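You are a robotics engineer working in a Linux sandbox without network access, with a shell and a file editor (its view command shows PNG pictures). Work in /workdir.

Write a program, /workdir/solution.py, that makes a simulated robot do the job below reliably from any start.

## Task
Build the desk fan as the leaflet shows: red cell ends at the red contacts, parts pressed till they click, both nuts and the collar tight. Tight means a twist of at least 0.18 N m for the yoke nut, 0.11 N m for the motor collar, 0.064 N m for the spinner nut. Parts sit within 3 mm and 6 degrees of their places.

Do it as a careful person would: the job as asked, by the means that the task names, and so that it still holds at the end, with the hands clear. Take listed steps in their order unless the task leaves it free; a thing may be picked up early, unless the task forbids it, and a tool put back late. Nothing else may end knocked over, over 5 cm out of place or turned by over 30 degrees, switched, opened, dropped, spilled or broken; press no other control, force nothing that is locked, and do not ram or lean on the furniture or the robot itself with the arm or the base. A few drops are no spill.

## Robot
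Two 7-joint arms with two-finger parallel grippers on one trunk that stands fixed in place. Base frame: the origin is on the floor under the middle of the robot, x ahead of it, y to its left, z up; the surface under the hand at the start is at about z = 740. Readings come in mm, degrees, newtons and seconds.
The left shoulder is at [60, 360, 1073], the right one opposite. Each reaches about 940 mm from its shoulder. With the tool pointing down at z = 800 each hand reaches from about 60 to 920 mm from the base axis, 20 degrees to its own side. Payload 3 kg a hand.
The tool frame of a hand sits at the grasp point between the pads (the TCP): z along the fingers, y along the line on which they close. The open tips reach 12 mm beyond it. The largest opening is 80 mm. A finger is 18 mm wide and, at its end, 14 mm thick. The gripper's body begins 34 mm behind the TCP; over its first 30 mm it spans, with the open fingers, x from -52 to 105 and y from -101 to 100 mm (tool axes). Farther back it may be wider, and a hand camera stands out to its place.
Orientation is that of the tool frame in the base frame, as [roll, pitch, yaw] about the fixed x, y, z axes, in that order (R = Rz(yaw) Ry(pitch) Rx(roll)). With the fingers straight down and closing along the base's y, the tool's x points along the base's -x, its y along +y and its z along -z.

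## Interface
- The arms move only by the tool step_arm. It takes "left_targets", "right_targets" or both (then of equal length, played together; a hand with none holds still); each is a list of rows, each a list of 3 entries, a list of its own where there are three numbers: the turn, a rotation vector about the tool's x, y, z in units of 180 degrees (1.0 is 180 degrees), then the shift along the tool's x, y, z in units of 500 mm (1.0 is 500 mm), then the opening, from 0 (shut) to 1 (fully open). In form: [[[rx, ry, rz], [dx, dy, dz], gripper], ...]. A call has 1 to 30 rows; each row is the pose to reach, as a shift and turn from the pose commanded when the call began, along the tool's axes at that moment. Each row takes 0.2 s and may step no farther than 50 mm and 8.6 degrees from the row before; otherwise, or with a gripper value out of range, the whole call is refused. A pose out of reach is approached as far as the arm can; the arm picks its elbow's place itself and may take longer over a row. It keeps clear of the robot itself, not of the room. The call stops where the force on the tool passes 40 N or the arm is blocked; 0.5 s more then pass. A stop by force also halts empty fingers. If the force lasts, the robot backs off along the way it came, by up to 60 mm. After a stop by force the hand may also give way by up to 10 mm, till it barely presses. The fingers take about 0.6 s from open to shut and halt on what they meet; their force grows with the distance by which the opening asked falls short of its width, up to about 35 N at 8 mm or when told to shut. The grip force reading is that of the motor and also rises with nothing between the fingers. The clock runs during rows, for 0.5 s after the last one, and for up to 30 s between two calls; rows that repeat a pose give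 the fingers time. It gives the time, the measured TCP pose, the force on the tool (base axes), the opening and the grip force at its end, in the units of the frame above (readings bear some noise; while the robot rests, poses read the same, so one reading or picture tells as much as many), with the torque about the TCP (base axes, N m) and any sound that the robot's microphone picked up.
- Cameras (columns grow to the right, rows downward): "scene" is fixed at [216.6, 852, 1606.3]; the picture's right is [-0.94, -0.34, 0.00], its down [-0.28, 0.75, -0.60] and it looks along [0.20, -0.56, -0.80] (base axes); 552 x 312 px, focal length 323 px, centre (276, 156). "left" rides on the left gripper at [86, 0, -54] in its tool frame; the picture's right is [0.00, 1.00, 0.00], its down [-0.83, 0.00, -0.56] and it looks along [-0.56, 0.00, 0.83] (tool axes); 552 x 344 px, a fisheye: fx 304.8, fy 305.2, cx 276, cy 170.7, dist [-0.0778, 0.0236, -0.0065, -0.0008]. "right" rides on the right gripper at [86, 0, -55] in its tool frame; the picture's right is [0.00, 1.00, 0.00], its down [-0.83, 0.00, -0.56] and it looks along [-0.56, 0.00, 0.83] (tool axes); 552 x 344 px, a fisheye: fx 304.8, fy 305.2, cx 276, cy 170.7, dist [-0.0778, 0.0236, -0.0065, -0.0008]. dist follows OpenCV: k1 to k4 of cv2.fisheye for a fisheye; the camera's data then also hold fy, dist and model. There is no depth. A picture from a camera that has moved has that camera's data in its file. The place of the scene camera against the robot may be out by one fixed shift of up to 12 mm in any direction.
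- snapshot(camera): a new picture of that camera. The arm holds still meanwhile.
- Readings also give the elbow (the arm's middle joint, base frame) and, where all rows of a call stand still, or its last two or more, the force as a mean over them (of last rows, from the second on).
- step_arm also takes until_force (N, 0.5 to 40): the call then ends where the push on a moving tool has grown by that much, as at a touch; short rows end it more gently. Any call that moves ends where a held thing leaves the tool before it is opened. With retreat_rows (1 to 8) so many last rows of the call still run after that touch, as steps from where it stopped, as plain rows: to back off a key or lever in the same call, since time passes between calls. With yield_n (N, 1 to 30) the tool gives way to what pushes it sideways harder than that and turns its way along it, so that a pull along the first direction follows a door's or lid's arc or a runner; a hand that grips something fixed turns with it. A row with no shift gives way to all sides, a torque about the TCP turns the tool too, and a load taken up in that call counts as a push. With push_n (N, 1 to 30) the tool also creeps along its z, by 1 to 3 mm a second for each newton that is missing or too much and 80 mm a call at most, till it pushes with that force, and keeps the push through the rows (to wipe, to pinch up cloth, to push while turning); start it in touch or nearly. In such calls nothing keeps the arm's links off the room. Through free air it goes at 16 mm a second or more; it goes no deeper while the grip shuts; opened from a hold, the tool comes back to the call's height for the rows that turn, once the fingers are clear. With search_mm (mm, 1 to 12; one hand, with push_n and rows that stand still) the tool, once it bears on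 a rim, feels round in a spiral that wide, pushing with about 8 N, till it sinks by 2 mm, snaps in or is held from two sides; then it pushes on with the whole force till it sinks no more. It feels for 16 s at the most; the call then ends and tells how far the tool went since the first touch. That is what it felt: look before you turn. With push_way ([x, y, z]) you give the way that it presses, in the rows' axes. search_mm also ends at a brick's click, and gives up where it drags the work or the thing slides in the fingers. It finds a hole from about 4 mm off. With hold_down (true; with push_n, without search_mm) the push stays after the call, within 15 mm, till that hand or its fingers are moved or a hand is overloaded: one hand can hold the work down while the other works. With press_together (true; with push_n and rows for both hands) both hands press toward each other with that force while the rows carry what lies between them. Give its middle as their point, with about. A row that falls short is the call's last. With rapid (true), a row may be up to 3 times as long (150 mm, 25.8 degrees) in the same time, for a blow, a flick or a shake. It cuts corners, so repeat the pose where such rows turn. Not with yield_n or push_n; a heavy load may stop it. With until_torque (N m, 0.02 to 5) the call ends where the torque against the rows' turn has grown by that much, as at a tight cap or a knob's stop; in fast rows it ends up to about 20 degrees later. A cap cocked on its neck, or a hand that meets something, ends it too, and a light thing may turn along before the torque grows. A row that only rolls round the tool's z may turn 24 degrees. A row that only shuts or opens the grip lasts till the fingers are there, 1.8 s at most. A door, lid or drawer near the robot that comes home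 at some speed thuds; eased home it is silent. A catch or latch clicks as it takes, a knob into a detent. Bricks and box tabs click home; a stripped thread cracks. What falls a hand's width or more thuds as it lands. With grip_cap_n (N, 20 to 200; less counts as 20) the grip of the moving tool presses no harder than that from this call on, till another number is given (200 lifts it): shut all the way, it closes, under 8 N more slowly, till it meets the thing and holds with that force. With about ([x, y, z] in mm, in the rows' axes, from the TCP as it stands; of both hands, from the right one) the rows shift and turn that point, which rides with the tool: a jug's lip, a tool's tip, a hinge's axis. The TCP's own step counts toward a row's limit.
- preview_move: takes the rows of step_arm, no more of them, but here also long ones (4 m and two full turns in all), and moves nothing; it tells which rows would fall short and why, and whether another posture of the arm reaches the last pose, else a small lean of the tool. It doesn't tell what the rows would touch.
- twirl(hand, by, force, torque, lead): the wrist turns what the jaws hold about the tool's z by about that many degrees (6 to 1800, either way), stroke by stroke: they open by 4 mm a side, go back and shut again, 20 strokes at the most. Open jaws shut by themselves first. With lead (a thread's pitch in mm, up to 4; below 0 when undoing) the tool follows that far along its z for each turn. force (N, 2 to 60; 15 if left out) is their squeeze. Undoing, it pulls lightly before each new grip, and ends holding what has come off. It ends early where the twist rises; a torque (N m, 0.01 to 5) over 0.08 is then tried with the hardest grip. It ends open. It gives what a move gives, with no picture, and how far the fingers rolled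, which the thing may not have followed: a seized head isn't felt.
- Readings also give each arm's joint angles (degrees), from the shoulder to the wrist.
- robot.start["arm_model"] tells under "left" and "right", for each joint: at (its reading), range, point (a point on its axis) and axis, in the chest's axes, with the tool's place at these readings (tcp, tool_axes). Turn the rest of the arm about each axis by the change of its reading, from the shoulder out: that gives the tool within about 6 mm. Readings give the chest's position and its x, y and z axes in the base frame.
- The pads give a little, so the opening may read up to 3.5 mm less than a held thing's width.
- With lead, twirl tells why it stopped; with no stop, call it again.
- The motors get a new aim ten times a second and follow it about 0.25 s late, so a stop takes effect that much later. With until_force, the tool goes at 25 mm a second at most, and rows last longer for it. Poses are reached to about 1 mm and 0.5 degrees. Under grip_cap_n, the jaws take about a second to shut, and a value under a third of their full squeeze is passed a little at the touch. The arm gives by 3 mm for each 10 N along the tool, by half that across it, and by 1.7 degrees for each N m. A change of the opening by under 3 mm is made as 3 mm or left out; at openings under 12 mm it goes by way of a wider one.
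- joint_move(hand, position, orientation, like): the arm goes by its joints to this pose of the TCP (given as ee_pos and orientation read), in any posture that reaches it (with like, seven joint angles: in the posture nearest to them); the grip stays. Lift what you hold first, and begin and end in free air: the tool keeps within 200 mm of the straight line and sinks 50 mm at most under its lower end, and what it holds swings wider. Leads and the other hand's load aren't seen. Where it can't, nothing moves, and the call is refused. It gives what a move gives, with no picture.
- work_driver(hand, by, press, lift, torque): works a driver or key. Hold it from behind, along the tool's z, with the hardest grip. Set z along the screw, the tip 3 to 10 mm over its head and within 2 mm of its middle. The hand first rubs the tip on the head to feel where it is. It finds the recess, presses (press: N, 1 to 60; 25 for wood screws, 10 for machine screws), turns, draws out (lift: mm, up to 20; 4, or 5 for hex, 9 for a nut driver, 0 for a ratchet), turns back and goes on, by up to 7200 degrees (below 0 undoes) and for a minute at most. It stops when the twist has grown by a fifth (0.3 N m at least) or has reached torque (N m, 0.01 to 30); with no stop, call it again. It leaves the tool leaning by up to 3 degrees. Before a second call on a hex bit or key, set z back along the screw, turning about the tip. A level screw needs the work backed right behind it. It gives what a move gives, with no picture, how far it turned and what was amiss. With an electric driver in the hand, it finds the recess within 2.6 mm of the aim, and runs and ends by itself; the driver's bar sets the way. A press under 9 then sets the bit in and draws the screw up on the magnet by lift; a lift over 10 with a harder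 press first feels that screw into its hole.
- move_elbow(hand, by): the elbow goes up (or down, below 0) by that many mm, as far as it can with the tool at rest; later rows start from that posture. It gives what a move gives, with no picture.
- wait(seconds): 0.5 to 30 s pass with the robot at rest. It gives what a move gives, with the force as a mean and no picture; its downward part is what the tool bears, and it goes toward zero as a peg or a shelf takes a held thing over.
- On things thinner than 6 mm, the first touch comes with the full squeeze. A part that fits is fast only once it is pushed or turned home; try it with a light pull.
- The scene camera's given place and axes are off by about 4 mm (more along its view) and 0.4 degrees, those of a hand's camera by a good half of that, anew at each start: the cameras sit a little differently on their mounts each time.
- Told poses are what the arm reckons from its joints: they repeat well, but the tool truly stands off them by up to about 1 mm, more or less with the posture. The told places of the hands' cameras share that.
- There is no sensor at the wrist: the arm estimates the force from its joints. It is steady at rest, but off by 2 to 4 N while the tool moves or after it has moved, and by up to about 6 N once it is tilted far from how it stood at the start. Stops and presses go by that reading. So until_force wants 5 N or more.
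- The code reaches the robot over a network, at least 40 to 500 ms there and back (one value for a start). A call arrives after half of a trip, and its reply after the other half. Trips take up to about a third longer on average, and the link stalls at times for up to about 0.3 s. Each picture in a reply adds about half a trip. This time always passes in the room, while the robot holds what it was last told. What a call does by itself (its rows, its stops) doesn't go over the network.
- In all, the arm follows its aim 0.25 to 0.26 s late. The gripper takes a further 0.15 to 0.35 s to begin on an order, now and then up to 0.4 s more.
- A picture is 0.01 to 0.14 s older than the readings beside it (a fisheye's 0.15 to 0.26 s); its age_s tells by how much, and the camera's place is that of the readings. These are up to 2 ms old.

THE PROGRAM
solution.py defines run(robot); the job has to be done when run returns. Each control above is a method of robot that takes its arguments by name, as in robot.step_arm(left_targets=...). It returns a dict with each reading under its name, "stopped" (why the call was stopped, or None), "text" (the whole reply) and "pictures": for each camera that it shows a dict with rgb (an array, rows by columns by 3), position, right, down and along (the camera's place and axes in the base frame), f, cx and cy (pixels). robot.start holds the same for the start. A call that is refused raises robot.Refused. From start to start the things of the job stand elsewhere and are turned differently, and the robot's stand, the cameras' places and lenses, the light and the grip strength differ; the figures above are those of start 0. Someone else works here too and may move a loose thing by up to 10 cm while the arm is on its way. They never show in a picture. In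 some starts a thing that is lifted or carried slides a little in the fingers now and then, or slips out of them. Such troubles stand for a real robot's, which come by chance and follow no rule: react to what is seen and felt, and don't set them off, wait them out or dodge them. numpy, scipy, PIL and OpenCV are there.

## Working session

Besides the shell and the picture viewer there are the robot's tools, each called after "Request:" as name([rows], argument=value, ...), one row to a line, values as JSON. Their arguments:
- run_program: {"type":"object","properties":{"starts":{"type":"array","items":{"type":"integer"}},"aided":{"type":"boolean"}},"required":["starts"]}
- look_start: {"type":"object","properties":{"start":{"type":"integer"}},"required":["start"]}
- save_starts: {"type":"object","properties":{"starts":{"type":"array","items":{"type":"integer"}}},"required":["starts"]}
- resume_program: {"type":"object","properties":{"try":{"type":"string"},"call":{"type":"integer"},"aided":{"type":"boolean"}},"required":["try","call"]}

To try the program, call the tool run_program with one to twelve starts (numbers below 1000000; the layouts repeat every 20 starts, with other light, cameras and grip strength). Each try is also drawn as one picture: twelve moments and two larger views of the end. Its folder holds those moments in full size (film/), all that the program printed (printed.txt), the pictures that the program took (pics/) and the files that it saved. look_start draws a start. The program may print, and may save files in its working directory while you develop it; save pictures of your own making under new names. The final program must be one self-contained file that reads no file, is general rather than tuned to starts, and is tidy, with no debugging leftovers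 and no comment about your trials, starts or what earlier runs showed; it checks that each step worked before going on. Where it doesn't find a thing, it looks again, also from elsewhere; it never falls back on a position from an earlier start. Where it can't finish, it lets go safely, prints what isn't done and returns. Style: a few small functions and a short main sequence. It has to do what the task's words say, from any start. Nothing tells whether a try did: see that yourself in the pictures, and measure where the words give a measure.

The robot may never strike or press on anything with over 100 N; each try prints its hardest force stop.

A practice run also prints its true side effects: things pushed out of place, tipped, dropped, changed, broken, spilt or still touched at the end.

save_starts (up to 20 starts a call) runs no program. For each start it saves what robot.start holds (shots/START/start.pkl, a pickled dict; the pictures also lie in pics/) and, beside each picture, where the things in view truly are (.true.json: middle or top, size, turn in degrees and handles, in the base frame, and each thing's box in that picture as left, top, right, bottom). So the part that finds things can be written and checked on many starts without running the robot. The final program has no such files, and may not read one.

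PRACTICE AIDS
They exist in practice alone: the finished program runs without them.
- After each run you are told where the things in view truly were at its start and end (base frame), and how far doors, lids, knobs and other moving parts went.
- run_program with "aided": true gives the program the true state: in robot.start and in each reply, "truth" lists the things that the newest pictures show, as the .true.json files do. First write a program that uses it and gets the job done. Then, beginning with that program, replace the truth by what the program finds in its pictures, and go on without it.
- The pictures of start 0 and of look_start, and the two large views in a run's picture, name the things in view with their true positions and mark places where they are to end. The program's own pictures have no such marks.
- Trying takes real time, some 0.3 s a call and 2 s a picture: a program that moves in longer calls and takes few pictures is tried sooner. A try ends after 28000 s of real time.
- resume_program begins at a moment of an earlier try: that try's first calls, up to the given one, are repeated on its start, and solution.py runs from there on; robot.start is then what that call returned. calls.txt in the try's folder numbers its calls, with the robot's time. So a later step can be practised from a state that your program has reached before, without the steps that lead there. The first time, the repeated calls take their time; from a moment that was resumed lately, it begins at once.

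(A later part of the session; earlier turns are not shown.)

```bash
cd /workdir; cat src/d_see.py src/e_parts.py
```

```text
# ---------------------------------------------------------------- pictures and shapes

MAT, TEAL, GREEN, BLUE, RED, YELLOW, ORANGE, CREAM, GREY, BLACK = (1 << k for k in range(10))
STEEL, NOT_MAT = CREAM | GREY | BLACK, 2 * BLACK - 1 - MAT


def name_paints(rgb):
    """The paint of each pixel, judged against the green mat."""
    red, green, blue = np.moveaxis(rgb + 1, -1, 0)
    greenish = (green > 1.25 * red) & (green > blue)
    mat = np.median(rgb[greenish], axis=0) + 1 if greenish.sum() > 2000 else np.array([50.0, 85.0, 78.0])
    greener, bluer = (green - red) / (mat[1] - mat[0]), (blue - green + mat[1] - mat[2]) / (mat[1] - mat[0])
    like = ((np.abs(greener - 1) < 0.4) & (np.abs(bluer) < 0.3)).astype(np.float32)
    greener *= (cv2.blur(like, (91, 91)) + 0.05) / (cv2.blur(like * greener, (91, 91)) + 0.05)
    warmth, hue = 1 - blue / red, (green - blue) / np.maximum(red - blue, 1)
    rules = {BLUE: (bluer > 0.5) & (blue > 1.3 * red), GREEN: (greener > 0.9) & (bluer < -0.55), TEAL: greener > 1.33, MAT: greener > 0.42,
             RED: (red > 1.25 * green) & (hue < 0.27), ORANGE: (warmth > 0.3) & (hue < 0.54), YELLOW: (warmth > 0.3) | (warmth > 0.15) & (hue > 0.9),
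             CREAM: green > 1.55 * mat[1], BLACK: green < 0.65 * mat[1]}
    return np.select(list(rules.values()), list(rules), GREY)


class View:
    """A picture of a hand's fisheye camera. load: the shape and pose of what the hand holds, if anything."""

    def __init__(self, picture, mount_error, load=()):
        self.rgb = picture["rgb"].astype(np.float32)
        self.smooth = cv2.GaussianBlur(self.rgb, (0, 0), 0.7)
        self.told = shift(*picture["position"])
        self.told[:3, :3] = Rotation.from_matrix(np.array([picture[k] for k in ("right", "down", "along")]).T).as_matrix()
        self.pose = self.told @ mount_error
        self.focal, self.centre = np.array([picture["f"], picture["fy"]]), np.array([picture["cx"], picture["cy"]]) - 0.5
        self.dist = picture["dist"]
        self.tool, self.width, self.load = picture["tool"], picture["width"], load

    @property
    def eye(self):
        return self.pose[:3, 3]

    def project(self, points):
        local = (points - self.eye) @ self.pose[:3, :3]
        off_axis = np.hypot(local[..., 0], local[..., 1]) + 1e-9
        angle = np.minimum(np.arctan2(off_axis, local[..., 2]), 1.3)
        bent = angle * np.polyval([*self.dist[::-1], 1], angle ** 2)
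        return self.centre + self.focal * local[..., :2] * (bent / off_axis)[..., None]

    def sees(self, points, margin=4):
        """Which points lie in the picture and not behind the fingers."""
        u, v = np.moveaxis(self.project(points), -1, 0)
        inside = (np.abs(u - 275.5) < 276 - margin) & (np.abs(v - 171.5) < 172 - margin) & (np.hypot(u - 276, v - 171) < 305)
        local, eye = apply(inv(self.tool), points), apply(inv(self.tool), self.eye)
        for solid in fingers(self.width) if np.any(inside & (v > 200)) else ():
            inside &= ~solid.hides(local, eye)
        return inside

    @cached_property
    def paint_map(self):
        return name_paints(self.smooth)

    def paints(self, points):
        u, v = np.rint(self.project(points)).astype(int).T
        return self.paint_map[v.clip(0, 343), u.clip(0, 551)]

    def colours(self, pixels):
        flat = pixels.reshape(-1, 2).astype(np.float32)
        grid = np.pad(flat, ((0, -len(flat) % 1000), (0, 0))).reshape(-1, 1000, 2)
        found = cv2.remap(self.smooth, grid, None, cv2.INTER_LINEAR, borderMode=cv2.BORDER_REPLICATE)
        return found.reshape(-1, 3)[:len(flat)].reshape(*pixels.shape[:-1], 3)


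def spaced(low, high, step):
    return np.linspace(low, high, int(np.ceil((high - low) / step)) + 1)


def slab(start, way, low, high):
    """Where along rays a coordinate enters and leaves an interval."""
    way = np.where(np.abs(way) < 1e-9, 1e-9, way)
    a, b = (low - start) / way, (high - start) / way
    return np.minimum(a, b), np.maximum(a, b)


class Round:
    """A cylinder or tube along z. Its edges to look for: t(op), b(ottom), s(ides), i(nner top)."""

    def __init__(self, radius, bottom, top, edges="tbs", bore=0.0, at=(0.0, 0.0)):
        self.radius, self.bottom, self.top, self.edges, self.bore = radius, bottom, top, edges, bore
        self.at = np.array([*at, 0.0])

    def outline(self, eye):
        lines = []
        for mark, radius, z in (("t", self.radius, self.top), ("b", self.radius, self.bottom), ("i", self.bore, self.top)):
            if mark in self.edges:
                a = np.linspace(0, 2 * np.pi, int(np.clip(radius * 4, 12, 140)), endpoint=False)
                ring = np.c_[np.cos(a), np.sin(a), 0 * a]
                lines.append((self.at + radius * ring + z * UP, np.cross(UP, ring)))
        if "s" in self.edges:
            x, y, _ = eye - self.at
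            z = np.linspace(self.bottom, self.top, int((self.top - self.bottom) / 1.5) + 3)[1:-1, None]
            for side in (-1, 1) if np.hypot(x, y) > self.radius else ():
                a = np.arctan2(y, x) + side * np.arccos(self.radius / np.hypot(x, y))
                lines.append((self.at + self.radius * np.array([np.cos(a), np.sin(a), 0]) + z * UP, UP + 0 * z))
        return lines

    def hides(self, points, eye):
        start, way = points - self.at, eye - points

        def within(radius):
            a, b = (way[..., :2] ** 2).sum(-1) + 1e-9, (start[..., :2] * way[..., :2]).sum(-1)
            half = np.sqrt(np.maximum(b * b - a * ((start[..., :2] ** 2).sum(-1) - radius ** 2), 0))
            return (-b - half) / a, (-b + half) / a

        (enter, leave), (near, far) = slab(start[..., 2], way[..., 2], self.bottom + 0.1, self.top - 0.1), within(self.radius - 0.1)
        enter, leave = np.maximum(np.maximum(enter, near), 0), np.minimum(np.minimum(leave, far), 1)
        near, far = within(self.bore + 0.1 if self.bore else 0)
        return (enter < leave) & ~((near <= enter) & (leave <= far))

    def distance(self, points):
        out = np.linalg.norm((points - self.at)[:, :2], axis=1)
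        radial = np.maximum(out - self.radius, self.bore - out if self.bore else -np.inf)
        return np.maximum(radial, np.maximum(self.bottom - points[:, 2], points[:, 2] - self.top))

    def surface(self, step):
        rings = [(r, z) for r in spaced(self.bore, self.radius, step) for z in spaced(self.bottom, self.top, step)
                 if r in (self.bore, self.radius) or z in (self.bottom, self.top)]
        return self.at + [(r * np.cos(a), r * np.sin(a), z) for r, z in rings for a in spaced(0, 2 * np.pi, step / max(r, 1.5 * step))]


class Block:
    """A box. Its edges to look for: those along x, y and z; with t, those of the top alone."""

    def __init__(self, x, y, z, edges="xyz"):
        self.low, self.high = np.sort([x, y, z]).T.astype(float)
        self.edges = edges

    def outline(self, eye):
        lines = []
        for axis in (k for k in range(3) if "xyz"[k] in self.edges):
            count = int(np.clip((self.high - self.low)[axis] / 1.5, 1, 30)) + 2
            for corner in range(4):
                points = np.tile(np.where(np.roll([0, corner & 1, corner >> 1], axis), self.high, self.low), (count - 2, 1))
                points[:, axis] = np.linspace(self.low[axis], self.high[axis], count)[1:-1]
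                if "t" not in self.edges or axis == 2 or points[0, 2] == self.high[2]:
                    lines.append((points, np.eye(3)[axis] + 0 * points))
        return lines

    def hides(self, points, eye):
        enter, leave = slab(points, eye - points, self.low + 0.1, self.high - 0.1)
        return np.maximum(enter.max(-1), 0) < np.minimum(leave.min(-1), 1)

    def distance(self, points):
        return np.maximum(self.low - points, points - self.high).max(1)

    def surface(self, step):
        grid = np.stack(np.meshgrid(*(spaced(a, b, step) for a, b in zip(self.low, self.high))), -1).reshape(-1, 3)
        return grid[self.distance(grid) > -1e-6]


def fingers(width):
    """What the fingers hide from the camera, in the tool frame."""
    inner = width / 2
    return [Block(x, side * np.array(y), z) for side in (-1, 1) for x, y, z in (
        ((-10, 10), (inner - 0.5, inner + 16), (-12, 13)), ((-12, 12), (inner + 3, inner + 30), (-40, -9)))]


def finger_edges(width):
    """The clear edges on the camera's side of the fingers, in the tool frame."""
    lines = ((8.1, -3.5), (8.1, 7.0)), ((12.95, -3.5), (12.95, 7.0)), ((9.3, 8.65), (11.8, 8.65))
    points, tangents = [], []
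    for side in (-1, 1):
        for line in lines:
            a, b = (np.array([10.85, side * (width / 2 + y), z]) for y, z in line)
            points.append(np.linspace(a, b, 16))
            tangents.append(np.tile((b - a) / np.linalg.norm(b - a), (16, 1)))
    return np.vstack(points), np.vstack(tangents)


def shown(view, points, items):
    """Which points a view shows in spite of some shapes, given with their poses."""
    seen = view.sees(points)
    for shape, pose in [*items, *view.load]:
        local, eye = apply(inv(pose), points), apply(inv(pose), view.eye)
        for solid in shape:
            seen &= ~solid.hides(local, eye)
    return seen


def visible_edges(shape, pose, view, others=()):
    """Points on a shape's edges that the view shows, and their directions, in the shape's frame."""
    eye = apply(inv(pose), view.eye)
    points, tangents = (np.vstack(column) for column in zip(*[line for solid in shape for line in solid.outline(eye)]))
    seen = shown(view, apply(pose, points), [(shape, pose), *others])
    return points[seen], tangents[seen]


def painted(paint, *solids):
    """Gives solids their paint, and some points at which to look for it."""
    for solid in solids:
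        points = solid.surface(np.ptp(solid.surface(8), axis=0).max() / 13)
        solid.paint, solid.marks = paint, points[np.random.default_rng(0).permutation(len(points))[:150]]
    return list(solids)


def paint_share(items, views, others=()):
    """How far the solids in view show their paints."""
    solids = [(solid, pose) for shape, pose in items for solid in shape]
    points = np.vstack([apply(pose, solid.marks) for solid, pose in solids])
    owner = np.repeat(np.arange(len(solids)), [len(solid.marks) for solid, _ in solids])
    wanted, right, count = np.array([solid.paint for solid, _ in solids])[owner], 0, 0
    for view in views:
        seen = shown(view, points, [*items, *others])
        count += np.bincount(owner, seen)
        right += np.bincount(owner, seen & (view.paints(points) & wanted > 0))
    return np.sum(right / (count + 3)) / (np.sum(count / (count + 3)) + 1e-9)


def across(view, points, tangents):
    """The pixels of edge points, and the unit steps along and across their edges."""
    pixels = view.project(points)
    along = view.project(points + 0.1 * tangents) - pixels
    along /= np.linalg.norm(along, axis=-1, keepdims=True) + 1e-9
    return pixels, along, along[..., ::-1] * [1, -1]


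def find_edges(view, points, tangents, reach):
    """For each edge point, how many pixels aside the picture has an edge, and how clear that one is."""
    pixels, along, normal = across(view, points, tangents)
    steps = np.arange(-reach - 1.5, reach + 1.6, 0.5)
    profile = sum(view.colours((pixels + k * along)[:, None] + steps[:, None] * normal[:, None]) for k in (-1, 0, 1)) / 3
    slope = np.linalg.norm(profile[:, 4:] - profile[:, :-4], axis=2) / 2
    peaks = np.where((slope[:, 1:-1] >= slope[:, :-2]) & (slope[:, 1:-1] > slope[:, 2:]), slope[:, 1:-1], 0)
    best = np.argmax(np.sqrt(peaks) * np.exp(-0.5 * (steps[3:-3] / reach) ** 2), axis=1)
    left, top, right = (slope[np.arange(len(best)), best + k] for k in range(3))
    offset = steps[best + 3] + 0.25 * (left - right) / np.minimum(left - 2 * top + right, -1e-6)
    clear = np.clip((peaks.max(1) > 0) * (top - 1.5) / 8, 0, 1)
    return np.clip(offset, -reach - 1, reach + 1), clear, normal


def edge_equations(view, pose, points, tangents, reach, pivot):
    """A row for each edge point: its pixels' change with the pivot's six motions and the camera's six,
    then the change that the picture asks for, then its weight."""
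    points = apply(pose, points)
    offset, clear, normal = find_edges(view, points, tangents @ pose[:3, :3].T, reach)
    pull = np.stack([((view.project(points + e) - view.project(points - e)) * normal).sum(1) for e in np.eye(3) / 2], 1)
    moved, seen_from = (np.c_[pull @ frame[:3, :3], np.radians(np.cross(points - frame[:3, 3], pull)) @ frame[:3, :3]]
                        for frame in (pivot, view.pose))
    return np.c_[moved, -seen_from, offset, clear]


def fit(items, views, freedom, others=(), pivot=None, reaches=(6, 4, 3, 2, 2), mount_freedom=0.0):
    """Moves shapes, given with their poses, as one body onto the edges in the views.

    freedom: how far it may be off along and about the pivot's axes. With mount_freedom, the camera's place
    on the hand is found as well. Returns the motion and the share of the edges that are there."""
    pivot = shift(*items[0][1][:3, 3]) if pivot is None else pivot
    spread = np.maximum(np.r_[freedom, np.broadcast_to(mount_freedom, 6)], 1e-3)
    motion, total, share = np.eye(4), np.zeros(12), 0.5
    edges = [(view, pose, *visible_edges(shape, pose, view, [*items[:k], *items[k + 1:], *others]))
             for view in views for k, (shape, pose) in enumerate(items)]
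    for reach in reaches:
        table = [edge_equations(view, motion @ pose, points, tangents, reach, motion @ pivot)
                 for view, pose, points, tangents in edges if len(points)]
        for view in views if np.any(mount_freedom) else ():
            table.append(edge_equations(view, view.tool, *finger_edges(view.width), reach, pivot) * (np.arange(14) >= 6))
        if not table:
            break
        table = np.vstack(table)
        rows, offsets, weights, step = table[:, :12], table[:, 12], table[:, 13], np.zeros(12)
        for scale in (reach, reach / 2, reach / 4, reach / 4):
            trust = weights / (1 + ((offsets - rows @ step) / scale) ** 2) ** 2
            step = np.linalg.solve(rows.T @ (rows * trust[:, None]) + np.diag(spread ** -2.0),
                                   rows.T @ (trust * offsets) - total / spread ** 2)
        total += step
        share = (2 + np.sum((np.abs(offsets - rows @ step) < 1.0) * np.minimum(1, 3 * weights))) / (4 + len(weights))
        motion = motion @ pivot @ shift(*step[:3]) @ turn(*step[3:6]) @ inv(pivot)
        for view in views if np.any(mount_freedom) else ():
            view.pose = view.pose @ shift(*step[6:9]) @ turn(*step[9:])
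    return motion, share


# ---------------------------------------------------------------- the parts (mm, z = 0 where they stand)

ANY_YAW, ALONG_Y, ALONG_X = tuple(range(0, 360, 15)), (0, 180), (90, 270)
SIDES, TILTS = (-1, 1), (0, 15, -15, 30, -30, 45)


Thread = namedtuple("Thread", "twist length turns push")


class Part:
    """A part, and what the leaflet says about it.

    onto, seat: the part that takes it, and its pose in that part's frame. entry: how far above its seat it
    begins to engage. grips: point, width and tool yaws. spins: the turns about z that make no difference.
    clicks: it is pressed home. short: the fingers leave it so far above its seat, and their tips press it.
    lying: its tilt when it lies on its side, and the height and width of the grip then.
    beds: the heights of a rod's axis."""

    def __init__(self, name, shape, onto=None, seat=np.eye(4), entry=0.0, grips=(), spins=ANY_YAW,
                 clicks=False, short=0.0, thread=None, lying=None, beds=(), grain=3.5):
        self.name, self.shape, self.onto, self.seat, self.entry = name, shape, onto, seat, entry
        self.grips, self.spins, self.clicks, self.short, self.thread = grips, spins, clicks, short, thread
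        self.lying, self.beds = lying, beds
        self.cloud = np.vstack([solid.surface(grain) for solid in shape])
        self.pose, self.riders, self.fast = None, [], False

    @property
    def item(self):
        return self.shape, self.pose

    @property
    def home(self):
        return self.onto.pose @ self.seat

    def items(self, pose):
        """Its shape at a pose, with the shapes of all that is mounted on it."""
        return [(self.shape, pose)] + [(rider.shape, pose @ inv(self.pose) @ rider.pose) for rider in self.riders]

    def move_to(self, pose):
        for rider in self.riders:
            rider.pose = pose @ inv(self.pose) @ rider.pose
        self.pose = pose

    def lies(self, pose):
        return self.lying is not None and lean(pose) > 45

    def rests(self):
        """The ways in which it may rest on the table, in small steps of yaw."""
        if self.beds:
            return [shift(z=TABLE + bed) @ turn(z=yaw) @ turn(x=-90) for bed in self.beds for yaw in ANY_YAW]
        step = 6 if self.cloud[:, 0].max() > 60 else 15
        rests = [turn(z=yaw) for yaw in range(0, 360 // len(self.spins), step)][:1 if self.spins == ANY_YAW else None]
        if self.lying:
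            rests += [turn(z=yaw) @ turn(x=s * self.lying[0]) for yaw in ANY_YAW for s in SIDES[len(self.spins) > 1:]]
        return [self.rested(rest) for rest in rests]

    def rested(self, pose):
        """The same pose, but just touching the table."""
        return raised(pose, TABLE - apply(pose, self.cloud)[:, 2].min())


def make_parts():
    """The foot, then the other parts in the leaflet's order."""
    def contacts(y):
        return (Block((29 * s, 41.1 * s), (y - 0.7, y + 0.7), (4.2, 18.7)) for s in SIDES)

    foot = Part("foot", painted(CREAM, Round(68.1, 3.9, 10.8, "tb", 62.4), Round(65, 10.8, 13.8, "i", 62.4), Round(64, 0, 4.2, ""))
                + painted(STEEL, Round(8.85, 4.2, 37), Round(3.9, 37, 58, "s"), *contacts(-30.3))
                + painted(RED | ORANGE, *contacts(38.2)), spins=(0,))
    board = Part("board", painted(GREY | CREAM, Block((13.1, 24.9), (-5.9, 5.9), (1.6, 11.7)), Round(2.4, 11.7, 26.5, "ts", at=(19, 0)))
                 + painted(GREY | BLACK, Block((-24.9, -13.1), (-5.9, 5.9), (1.6, 11.7)), Round(1.2, 11.7, 27.2, "s", at=(-19, 0)))
                 + painted(BLUE, Block((-27, 27), (-7.9, 7.9), (0, 1.6))),
                 foot, shift(0, -44.1, 9.2), 6, [((0, 0, 18.5), 50, ALONG_X)], (0,), clicks=True, lying=(101, 13, 53.6))
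    cells = [Part("cell", painted(GREEN, Round(9.2, -32.4, 21.5)) + painted(RED, Round(9.2, 21.5, 32.4)),
                  foot, shift(35 * s, 4, 13.4) @ turn(x=-90), 7, [((0, -13, 0), 65, ALONG_Y)], (0,), clicks=True, short=6, beds=(13.5, 9.2)) for s in SIDES]
    weight = Part("weight", painted(STEEL, Round(18.4, 0, 19.8, "tbsi", 9.7)), foot, shift(z=4.6), 53, [((0, 0, 24), 36.8, ANY_YAW)])
    cover = Part("cover", painted(CREAM, Round(68.2, 0, 15.3, "tb"), Block((-13.3, 13.3), (-13.3, 13.3), (15.3, 28.4)))
                 + painted(STEEL | MAT, Round(9.8, 15.3, 28.41, "t"))
                 + painted(BLACK | GREY | MAT, *(Round(4.1, 14, 15.51, "t", at=(19.1 * s, -44.3)) for s in SIDES)),
                 foot, shift(z=11.9), 32, [((0, 0, 30), 26.6, ALONG_X + ALONG_Y)], (0,), clicks=True)
    button = Part("button", painted(TEAL, Round(6.5, 0, 8.2, "ts")), board, shift(-19, 0, 21.7), 8, [((0, 0, 14), 13, ANY_YAW)], clicks=True)
    knob = Part("knob", painted(YELLOW, Round(10.4, 0, 12.5, "ts")), board, shift(19, 0, 21.3), 8, [((0, 0, 15), 21, ANY_YAW)], clicks=True)
    yoke = Part("yoke", painted(TEAL, *(solid for s in SIDES for solid in (
        Block((-21.2, 21.2), (14.2 * s, 21.2 * s), (0, 11.2)), Block((14.2 * s, 21.2 * s), (-14.2, 14.2), (0, 11.2), "y"),
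        Block((21.2 * s, 78 * s), (-12.2, 12.2), (0, 11.2), "x"), Block((78 * s, 86 * s), (-12.1, 12.1), (0, 73.5)),
        *(Block((78 * s, 86 * s), (5.45 * t, 12.1 * t), (73.5, 96.5)) for t in SIDES)))),
        cover, shift(z=17), 14, [((82 * s, 0, 68), 24.2, ALONG_Y) for s in SIDES], (0, 180))
    nut = Part("yoke nut", painted(STEEL, Round(19.7, 0, 17.8, "tb")), foot, shift(z=41.6), 17,
               [((0, 0, 22), 40, ANY_YAW)], thread=Thread(0.18, 7.6, 6.2, 14))
    drum = Part("drum", painted(CREAM | GREY, Round(70.1, 14.8, 69, "tbi", 67.7), Round(20.6, 0, 21.5, "ti", 16.65), Round(62, 0, 10, ""),
                                *(Block((70.1 * s, 86.3 * s), (-5.2, 5.2), (38.8, 49.2)) for s in SIDES)),
                yoke, shift(z=36), 24, [((0, 69 * s, 62), 2.5, ALONG_Y) for s in SIDES], (0, 180))
    caps = [Part("cap", painted(STEEL, Block((-15.4, 15.4), (-7.2, 7.2), (0, 14)), Block((-14.9, 14.9), (-6.7, 6.7), (14, 22.3))),
                 yoke, shift(82 * s, 0, 85.5) @ turn(z=90), 14, [((0, 0, 18), 31, ALONG_X)], (0, 180), clicks=True, lying=(90, 16, 31)) for s in SIDES]
    motor = Part("motor", painted(STEEL, Round(16, 0, 28), Round(16.01, 9.3, 21.3, "tb"), Round(2.4, 34, 65, "s"))
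                 + painted(YELLOW | ORANGE, Round(7, 28, 34, "ts")), drum, shift(z=3.5), 19, [((0, 0, 34), 32, ANY_YAW)], clicks=True, lying=(90, 18, 32))
    collar = Part("collar", painted(STEEL, Round(25.1, 0, 21, "tbi", 9.2)), drum, shift(z=14), 9,
                  [((0, 0, 26.5), 51, ANY_YAW)], thread=Thread(0.11, 4.6, 3.1, 11))
    rotor = Part("rotor", painted(TEAL, Round(16.65, 0, 24, "ti", 3.1)) + painted(TEAL | MAT, Round(60, 2, 15, "", 16.65)),
                 motor, shift(z=34), 31, [((0, 0, 29), 33.3, ANY_YAW)])
    spinner = Part("spinner nut", painted(ORANGE, Round(11.3, 0, 12, "ts")), motor, shift(z=58), 8,
                   [((0, 0, 16.5), 23, ANY_YAW)], thread=Thread(0.064, 5.5, 6.2, 8))
    guard = Part("guard", painted(CREAM, Round(70.1, 4, 7.4, "t", 63.8), Round(66, 0, 8.7, "i", 63.8), Round(20.95, 8, 20.7, "ti", 13.6))
                 + painted(STEEL | MAT, Round(63.8, 0, 7.4, "")), drum, shift(z=65), 6, [((0, 0, 27), 41.6, ANY_YAW)], clicks=True)
    badge = Part("badge", painted(YELLOW, Round(12.7, 0, 9.5, "ts"), Round(11, 9.5, 12, "t")),
                 guard, shift(z=17), 6, [((0, 0, 17.5), 25, ANY_YAW)], clicks=True, short=2.5)
    return [foot, board, *cells, weight, cover, button, knob, yoke, nut, drum, *caps, motor, collar, rotor, spinner, guard, badge]


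def make_fixtures():
    """The leaflet's stand and the cells' tray."""
    return [Part("leaflet", painted(STEEL, Block((0, 1), (-210, 210), (0, 297)), Block((1, 110), (-208, 208), (70, 250), "")), grain=12),
            Part("tray", painted(STEEL, Block((-42, 42), (-24, 24), (0, 9), "")))]


CAMERA, GAZE = np.array([86.0, 0.0, -54.5]), np.array([-0.563, 0.0, 0.827])
HAND_BODY = [Block((-20, 20), (-102, 102), (-100, -34.5), ""), Block((-46, 46), (-46, 46), (-170, -100), ""),
             Block((-55, -27), (-20, 20), (-100, -43.5), ""), Block((20, 100), (-20, 20), (-102, -66), ""),
             Block((72, 99), (-20, 20), (-66, -47), ""), Block((72, 109), (-20, 20), (-85, -56), "")]


def finger_shape(opening):
    inner = opening / 2
    return [Block((-x, x), (s * inner, s * (inner + y)), z, "") for s in SIDES for x, y, z in (
        (9, 14.5, (2, 12)), (10, 19, (-10, 2)), (11, 27, (-35, -10)))]


WIDE_HAND = HAND_BODY + [Block((-9, 9), (-60, 60), (-35, 12), "")]
```

```bash
cd /workdir; cat src/ea_find.py src/f_bench.py
```

```text
# ---------------------------------------------------------------- finding things

class Plan:
    """The table from above, in squares of 2 mm, as some views agree on it."""

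    def __init__(self, views):
        self.views, self.area = views, True
        self.grid = np.stack(np.meshgrid(np.arange(130, 960, 2.0), np.arange(-490, 840, 2.0), TABLE + 6), -1)[:, :, 0]
        points = self.grid.reshape(-1, 3)
        self.paints, self.weights = np.zeros((2, len(views), len(points)), np.float32)
        for view, paints, weights in zip(views, self.paints, self.weights):
            slant = np.linalg.norm(points[:, :2] - view.eye[:2], axis=1) / (view.eye[2] - TABLE)
            near = np.flatnonzero(slant < 1.3)
            near = near[view.sees(points[near])]
            paints[near], weights[near] = view.paints(points[near]), np.exp(-(slant[near] / 0.6) ** 2)
        self.paints, self.weights = self.paints.astype(np.int16), self.weights / (self.weights.sum(0) + 1e-9)

    def bound(self, leaflet):
        """Leaves out what is beyond the mat or behind the leaflet."""
        labels, _ = ndimage.label(ndimage.binary_opening(self.share(MAT) > 0.6, iterations=3))
        mat = cv2.findNonZero(np.uint8(labels == 1 + np.bincount(labels.ravel())[1:].argmax()))
        x, y, _ = np.moveaxis(apply(turn(z=-heading(leaflet)), self.grid - leaflet[:3, 3]), -1, 0)
        mat = cv2.fillConvexPoly(np.zeros(x.shape, np.uint8), cv2.convexHull(mat), 1)
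        return ndimage.binary_erosion(mat, iterations=4) & ((x < -6) | (np.abs(y) > 220))

    def share(self, paint):
        return (self.weights * (self.paints & paint > 0)).sum(0).reshape(self.grid.shape[:2])

    def patches(self, paint):
        """The points of each patch of a paint, without the faint rim that tall things cast."""
        paint, level = (paint | STEEL, 0.65) if paint & STEEL else (paint, 0.3)
        share = self.share(paint)
        labels, _ = ndimage.label(ndimage.binary_closing((share > level) & self.area, iterations=2))
        for k, box in enumerate(ndimage.find_objects(labels)):
            inside = np.where(labels[box] == k + 1, share[box], 0)
            if np.count_nonzero(inside) >= 6 and ndimage.binary_erosion(inside, np.ones((2, 2))).any():
                yield self.grid[box][inside > 0.7 * inside.max()]

    def best_views(self, point, radius, count=3):
        """The views that show a round place best."""
        ring = point + Round(radius, 0, 0).surface(radius / 2)
        merit = [view.sees(ring).mean() ** 3 / np.linalg.norm(view.eye - point) ** 2 for view in self.views]
        return [self.views[k] for k in np.argsort(merit)[::-1][:count] if merit[k] > 0.3 * max(merit)]


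def span(points):
    """The middle and the diameter of the circle round some points, seen from above."""
    middle, radius = cv2.minEnclosingCircle(cv2.convexHull(points[:, :2].astype(np.float32)))
    return np.array(middle), 2 * radius


def judge(items, views, turns):
    """Fits shapes onto each view from a rough start. Returns how like them the thing is, and their motion."""
    scores, motions = [], []
    for view in views:
        motion, edges = fit(items, [view], (6, 6, 0, 0, 0, 6 * turns), reaches=(8, 5, 3, 2))
        scores.append(edges * paint_share([(shape, motion @ pose) for shape, pose in items], [view]))
        motions.append(motion)
    return np.mean(scores), motions[np.argmax(scores)]


def likeliest(part, poses, views, count):
    """The poses at which a part shows its paints best."""
    shares = np.array([paint_share(part.items(pose), views[:2]) for pose in poses if views])
    return [poses[k] for k in np.argsort(-shares)[:count] if shares[k] > 0.2]


def recognise(part, plan, last_seen):
    """How like the part each fitting patch is, and each place where it was last seen, with its pose there."""
    for pose in last_seen:
        middle, size = span(apply(pose, part.cloud))
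        views = plan.best_views(np.r_[middle, TABLE], size / 2 + 5)
        if views:
            score, motion = judge(part.items(pose), views, len(part.rests()) > 1)
            yield score, motion @ pose
    first = part.shape[0].paint
    for paint, key in ((first, np.vstack([solid.marks for solid in part.shape[:2] if solid.paint == first])), (NOT_MAT, part.cloud)):
        rests = [(rest, *span(apply(rest, key))) for rest in part.rests()]
        for middle, size in map(span, plan.patches(paint)):
            starts = [shift(*(middle - at)) @ rest for rest, at, expected in rests if 0.7 * expected - 5 < size < 1.3 * expected + 8]
            views = plan.best_views(np.r_[middle, TABLE], size / 2 + 5)
            if part.cloud[:, 2].max() > 66:
                smear = range(-27, 28, 9)
                starts = [shift(x, y) @ start for start in likeliest(part, starts, views, 3) for x in smear for y in smear]
            tried = [(*judge(part.items(start), views[:1], len(rests) > 1), start) for start in likeliest(part, starts, views, 8)]
            if tried:
                _, motion, start = max(tried, key=lambda entry: entry[0])
                score, last = judge(part.items(motion @ start), views, len(rests) > 1)
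                yield score, last @ motion @ start


def identify(parts, plan):
    """Shares out the patches among parts. Returns the pose of each part that is found."""
    places, entries = [], {}
    for part in {part.name: part for part in parts}.values():
        last_seen = [twin.pose for twin in parts if twin.name == part.name and twin.pose is not None]
        for score, pose in recognise(part, plan, last_seen):
            middle = span(apply(pose, part.cloud))[0]
            if not any(np.linalg.norm(middle - place) < 22 for place in places):
                places.append(middle)
            key = part.name, np.linalg.norm(middle - np.array(places), axis=1).argmin()
            entries[key] = max(entries.get(key, (0, None)), (score, pose), key=lambda entry: entry[0])
    scores = np.array([[entries.get((part.name, k), [0])[0] for k in range(len(places))] for part in parts])
    return {parts[n]: entries[parts[n].name, k][1] for n, k in zip(*linear_sum_assignment(scores, maximize=True)) if scores[n, k] > 0.22}


def find_leaflet(plan):
    """The leaflet's pose, by the straight edge on which it stands."""
    bare, best = plan.share(MAT).astype(np.float32), (-np.inf, None)
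    for yaw in np.arange(-30, 31, 1.5):
        x, y, _ = np.moveaxis(apply(turn(z=-yaw), np.stack(np.meshgrid(*[np.arange(-240, 241, 2)] * 2, 0), -1)[:, :, 0]), -1, 0)
        inside, before = (x > 0) & (x < 16) & (np.abs(y) < 210), (x > -16) & (x < 16) & (np.abs(y) < 226)
        match = cv2.filter2D(1 - 2 * bare, -1, np.float32(2.0 * inside - before), borderType=cv2.BORDER_CONSTANT)
        match[:, plan.grid[0, :, 0] < 450] = match[:, plan.grid[0, :, 0] > 930] = 0
        best = max(best, (match.max(), shift(*plan.grid.reshape(-1, 3)[match.argmax(), :2], TABLE) @ turn(z=yaw)), key=lambda entry: entry[0])
    return best[1] @ turn(y=30)


# ---------------------------------------------------------------- what is where, and what the hands can do

Move = namedtuple("Move", "cost hand pick width place result home")


class Bench:
    """The table as far as it is known."""

    def __init__(self, robot):
        self.left, self.right = self.hands = Hand(robot, "left"), Hand(robot, "right")
        self.parts = make_parts()
        self.foot = self.parts[0]
        self.leaflet, self.tray = self.fixtures = make_fixtures()
        self.spots, self.parked = None, set()
        self.surveys = self.setbacks = 0

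    def things(self, but=()):
        held = [hand.held for hand in self.hands]
        return [part for part in self.parts + self.fixtures if part.pose is not None and part not in (*but, *held)]

    def cloud(self, but=()):
        return np.vstack([np.zeros((1, 3))] + [apply(part.pose, part.cloud) for part in self.things(but)])

    def travel(self, hand, goal, opening=None):
        """Takes a hand to the goal, no higher than needed. The other one gets out of the way first."""
        self.park(self.right if hand is self.left else self.left)
        self.parked.discard(hand)
        self.lead(hand, goal, opening)

    def park(self, hand):
        if hand not in self.parked:
            self.lead(hand, shift(*hand.chain.shoulder[:2], 1100) @ turn(z=55 if hand is self.left else -55) @ shift(400) @ DOWN)
            self.parked.add(hand)

    def lead(self, hand, goal, opening=None):
        """Leads a hand along a free route; by its joints where there is none or the arm falls short."""
        if apart(hand.aim, hand.pose) > 2.5:
            hand.aim = hand.pose
        legs = self.free_route(hand, goal) if hand.held or abs(hand.joints[2]) < 50 else None
        if legs:
            check(hand.play(sum(legs, []) + [goal] * 2, opening), "the arm was stopped on its way")
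        if not legs or not hand.is_at(goal):
            hand.swing(goal)
            check(hand.play(between(hand.aim, goal) + [goal] * 2, opening) and hand.is_at(goal), "the arm did not get there")

    def free_route(self, hand, goal):
        cloud, floor = self.cloud(), max(hand.aim[2, 3], goal[2, 3])
        if apart(hand.aim, goal) > 80:
            hanging = max((tool[2, 3] - apply(tool @ hand.hold, hand.held.cloud)[:, 2].min()
                           for tool in (hand.aim, goal) if hand.held), default=0)
            floor = max(floor, TABLE + 60 + max(15, hanging))
        for height in np.arange(floor, 1200, 30):
            legs = hand.chain.route(hand.joints, hand.aim, goal, height)
            if legs and all(room(WIDE_HAND, tool, cloud) > 18 and (not hand.held or room(hand.held.shape, tool @ hand.hold, cloud) > 18)
                            for tool in legs[1]):
                return legs
        return None

    # ---- planning

    def can_stand(self, hand, tool, opening, cloud):
        """Whether a hand can come down to a tool pose without touching anything."""
        if table_room(tool, HAND_BODY) < 2.5 or table_room(tool, WIDE_HAND) < 1.0:
            return False
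        joints = hand.chain.posture(tool)
        if hand.chain.slack(joints) < 5 or hand.chain.slack(hand.chain.solve(raised(tool, 70), joints)) < 3:
            return False
        return arm_room(hand.chain, joints, cloud) > 10 and comes_down(tool, opening, cloud)

    def moves(self, hand, part, pose, goals, home=False):
        """The ways for a hand to take a part from a pose to one of the goals (cost, pose), the handiest first."""
        others = self.cloud([part])
        around = np.vstack([others, apply(pose, part.cloud)])
        picks = list(grips(part, pose, (0,) if home and part.thread else TILTS))
        chance = np.random.default_rng(self.setbacks).uniform(0, 15 * self.setbacks, len(picks))
        costs = np.add.outer(chance + [cost + hand.chain.strain(tool) for cost, tool, _ in picks], [cost for cost, _ in goals])
        can_pick, failed = {}, set()
        for k, n in zip(*np.unravel_index(np.argsort(costs, axis=None, kind="stable"), costs.shape)):
            (_, pick, width), goal = picks[k], goals[n][1]
            if k not in can_pick:
                can_pick[k] = self.can_stand(hand, pick, width + 2 * GAP, around)
            if can_pick[k]:
                place = goal @ inv(pose) @ pick
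                place = place if home else raised(place, np.clip(1.2 - table_room(place, WIDE_HAND), 0, 3))
                key = (np.round(place, 2) + 0.0).tobytes()
                if key not in failed and self.can_stand(hand, place, width + 4, others) and can_carry(hand.chain, pick, place):
                    yield Move(costs[k, n] + hand.chain.strain(place), hand, pick, width, place, goal, home)
                failed.add(key)

    def free_spots(self, part, near, count=8):
        """Bare places on the table that the left hand reaches well."""
        grid = self.spots
        out = np.linalg.norm(grid - self.left.chain.shoulder[:2], axis=1)
        cloud, radius = self.cloud([part]), np.linalg.norm(part.cloud[:, :2], axis=1).max()
        gap = cKDTree(cloud[:, :2]).query(grid)[0] - radius
        cost = np.linalg.norm(grid - near[:2, 3], axis=1) / 3 + np.abs(out - 560) / 2 - 2 * np.minimum(gap, 70)
        spots = []
        for k in np.argsort(cost):
            if gap[k] > 22 and 400 < out[k] < 740 and all(np.linalg.norm(grid[k] - spot) > 65 for spot in spots):
                spots.append(grid[k])
        return spots[:count]

    def plan(self, part, pose, detours):
        """The first of the moves that bring a part home, with so many stops on the table."""
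        lies = part.lies(pose)
        if not detours:
            homes = [(0, raised(part.home, part.short) @ turn(z=spin)) for spin in part.spins]
            return None if lies else next(iter(handiest(self.moves(self.left, part, pose, homes, home=True))), None)
        attitude = turn(z=-heading(pose)) @ shift(*-pose[:3, 3]) @ pose
        rests = [(0, attitude)]
        if lies and detours == 1:
            rests = [(20 * rest, turn(x=np.sign(attitude[2, 1]) * rest)) for rest in (6, 12, 18, 24)]
        rests = [(cost, part.rested(rest)) for cost, rest in rests]
        goals = [(cost + 15 * rank + abs(yaw) / 10, shift(*spot) @ turn(z=heading(pose) + yaw) @ rest)
                 for rank, spot in enumerate(self.free_spots(part, pose)) for yaw in range(-180, 180, 30) for cost, rest in rests]
        for hand in (self.left, self.right):
            for move in handiest(self.moves(hand, part, pose, goals)):
                after = move.result if len(rests) == 1 else shift(*move.result[:2, 3], TABLE) @ turn(z=heading(move.result))
                if self.plan(part, after, detours - 1):
                    return move._replace(result=after)
        return None


GAP = 5.0


def handiest(moves):
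    return sorted(islice(moves, 14), key=lambda move: move.cost)


def can_carry(chain, pick, place):
    return chain.route(chain.posture(pick), pick, place, max(pick[2, 3], place[2, 3]) + 90) is not None


def grips(part, pose, tilts):
    """Cost, tool pose and width of each way to grip a part."""
    choices = [((0, 0, part.lying[1]), part.lying[2], ALONG_X)] if part.lies(pose) else part.grips
    for tilt in tilts:
        for point, width, yaws in choices:
            for yaw in yaws:
                tool = shift(*apply(pose, point)) @ turn(z=heading(pose) + yaw) @ turn(y=tilt) @ DOWN
                corner = 12 * np.cos(np.radians(tilt)) + 9 * abs(np.sin(np.radians(tilt)))
                yield 3 * abs(tilt), raised(tool, max(corner - 12, TABLE + 1.5 + corner - tool[2, 3])), width


def room(shape, pose, cloud):
    """How far a shape keeps from a cloud of points."""
    local = apply(inv(pose), cloud[(np.abs(cloud - pose[:3, 3]).max(1) < 180) & (cloud[:, 2] > pose[2, 3] - 80)])
    return min(solid.distance(local).min(initial=100.0) for solid in shape)


def comes_down(tool, opening, cloud):
    """Whether a hand on its way straight down to a pose misses all points of a cloud."""
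    body = cloud[(np.abs(cloud[:, :2] - tool[:2, 3]).max(1) < 190) & (cloud[:, 2] > TABLE + table_room(tool, HAND_BODY) - 3)]
    tips = cloud[(np.abs(cloud[:, :2] - tool[:2, 3]).max(1) < 45 + opening / 2) & (cloud[:, 2] > tool[2, 3] - 18)]
    for points, boxes, margin in ((tips, finger_shape(opening), 0.6), (body, HAND_BODY, 2.0)):
        for box in boxes:
            enter, leave = slab(apply(inv(tool), points), -tool[2, :3], box.low - margin, box.high + margin)
            if np.any(np.maximum(enter.max(1), 0) < leave.min(1)):
                return False
    return True


def table_room(tool, boxes):
    return tool[2, 3] - TABLE + (np.array([(box.low, box.high) for box in boxes]) * tool[2, :3]).min(1).sum(1).min()


def arm_room(chain, joints, cloud):
    """How far the wrist and the forearm keep from the table, the other arm and a cloud of points."""
    tool, points, _ = chain.forward(joints)
    spine = np.vstack([np.linspace(points[3], points[5], 7), apply(tool, (0, 0, -195))])
    other_arm = np.linalg.norm(spine[:, :2] - chain.shoulder[:2] * [1, -1], axis=1).min() - 160
    return min(spine[:, 2].min() - TABLE, other_arm, cKDTree(spine).query(cloud[::8])[0].min(initial=200.0)) - 70
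```

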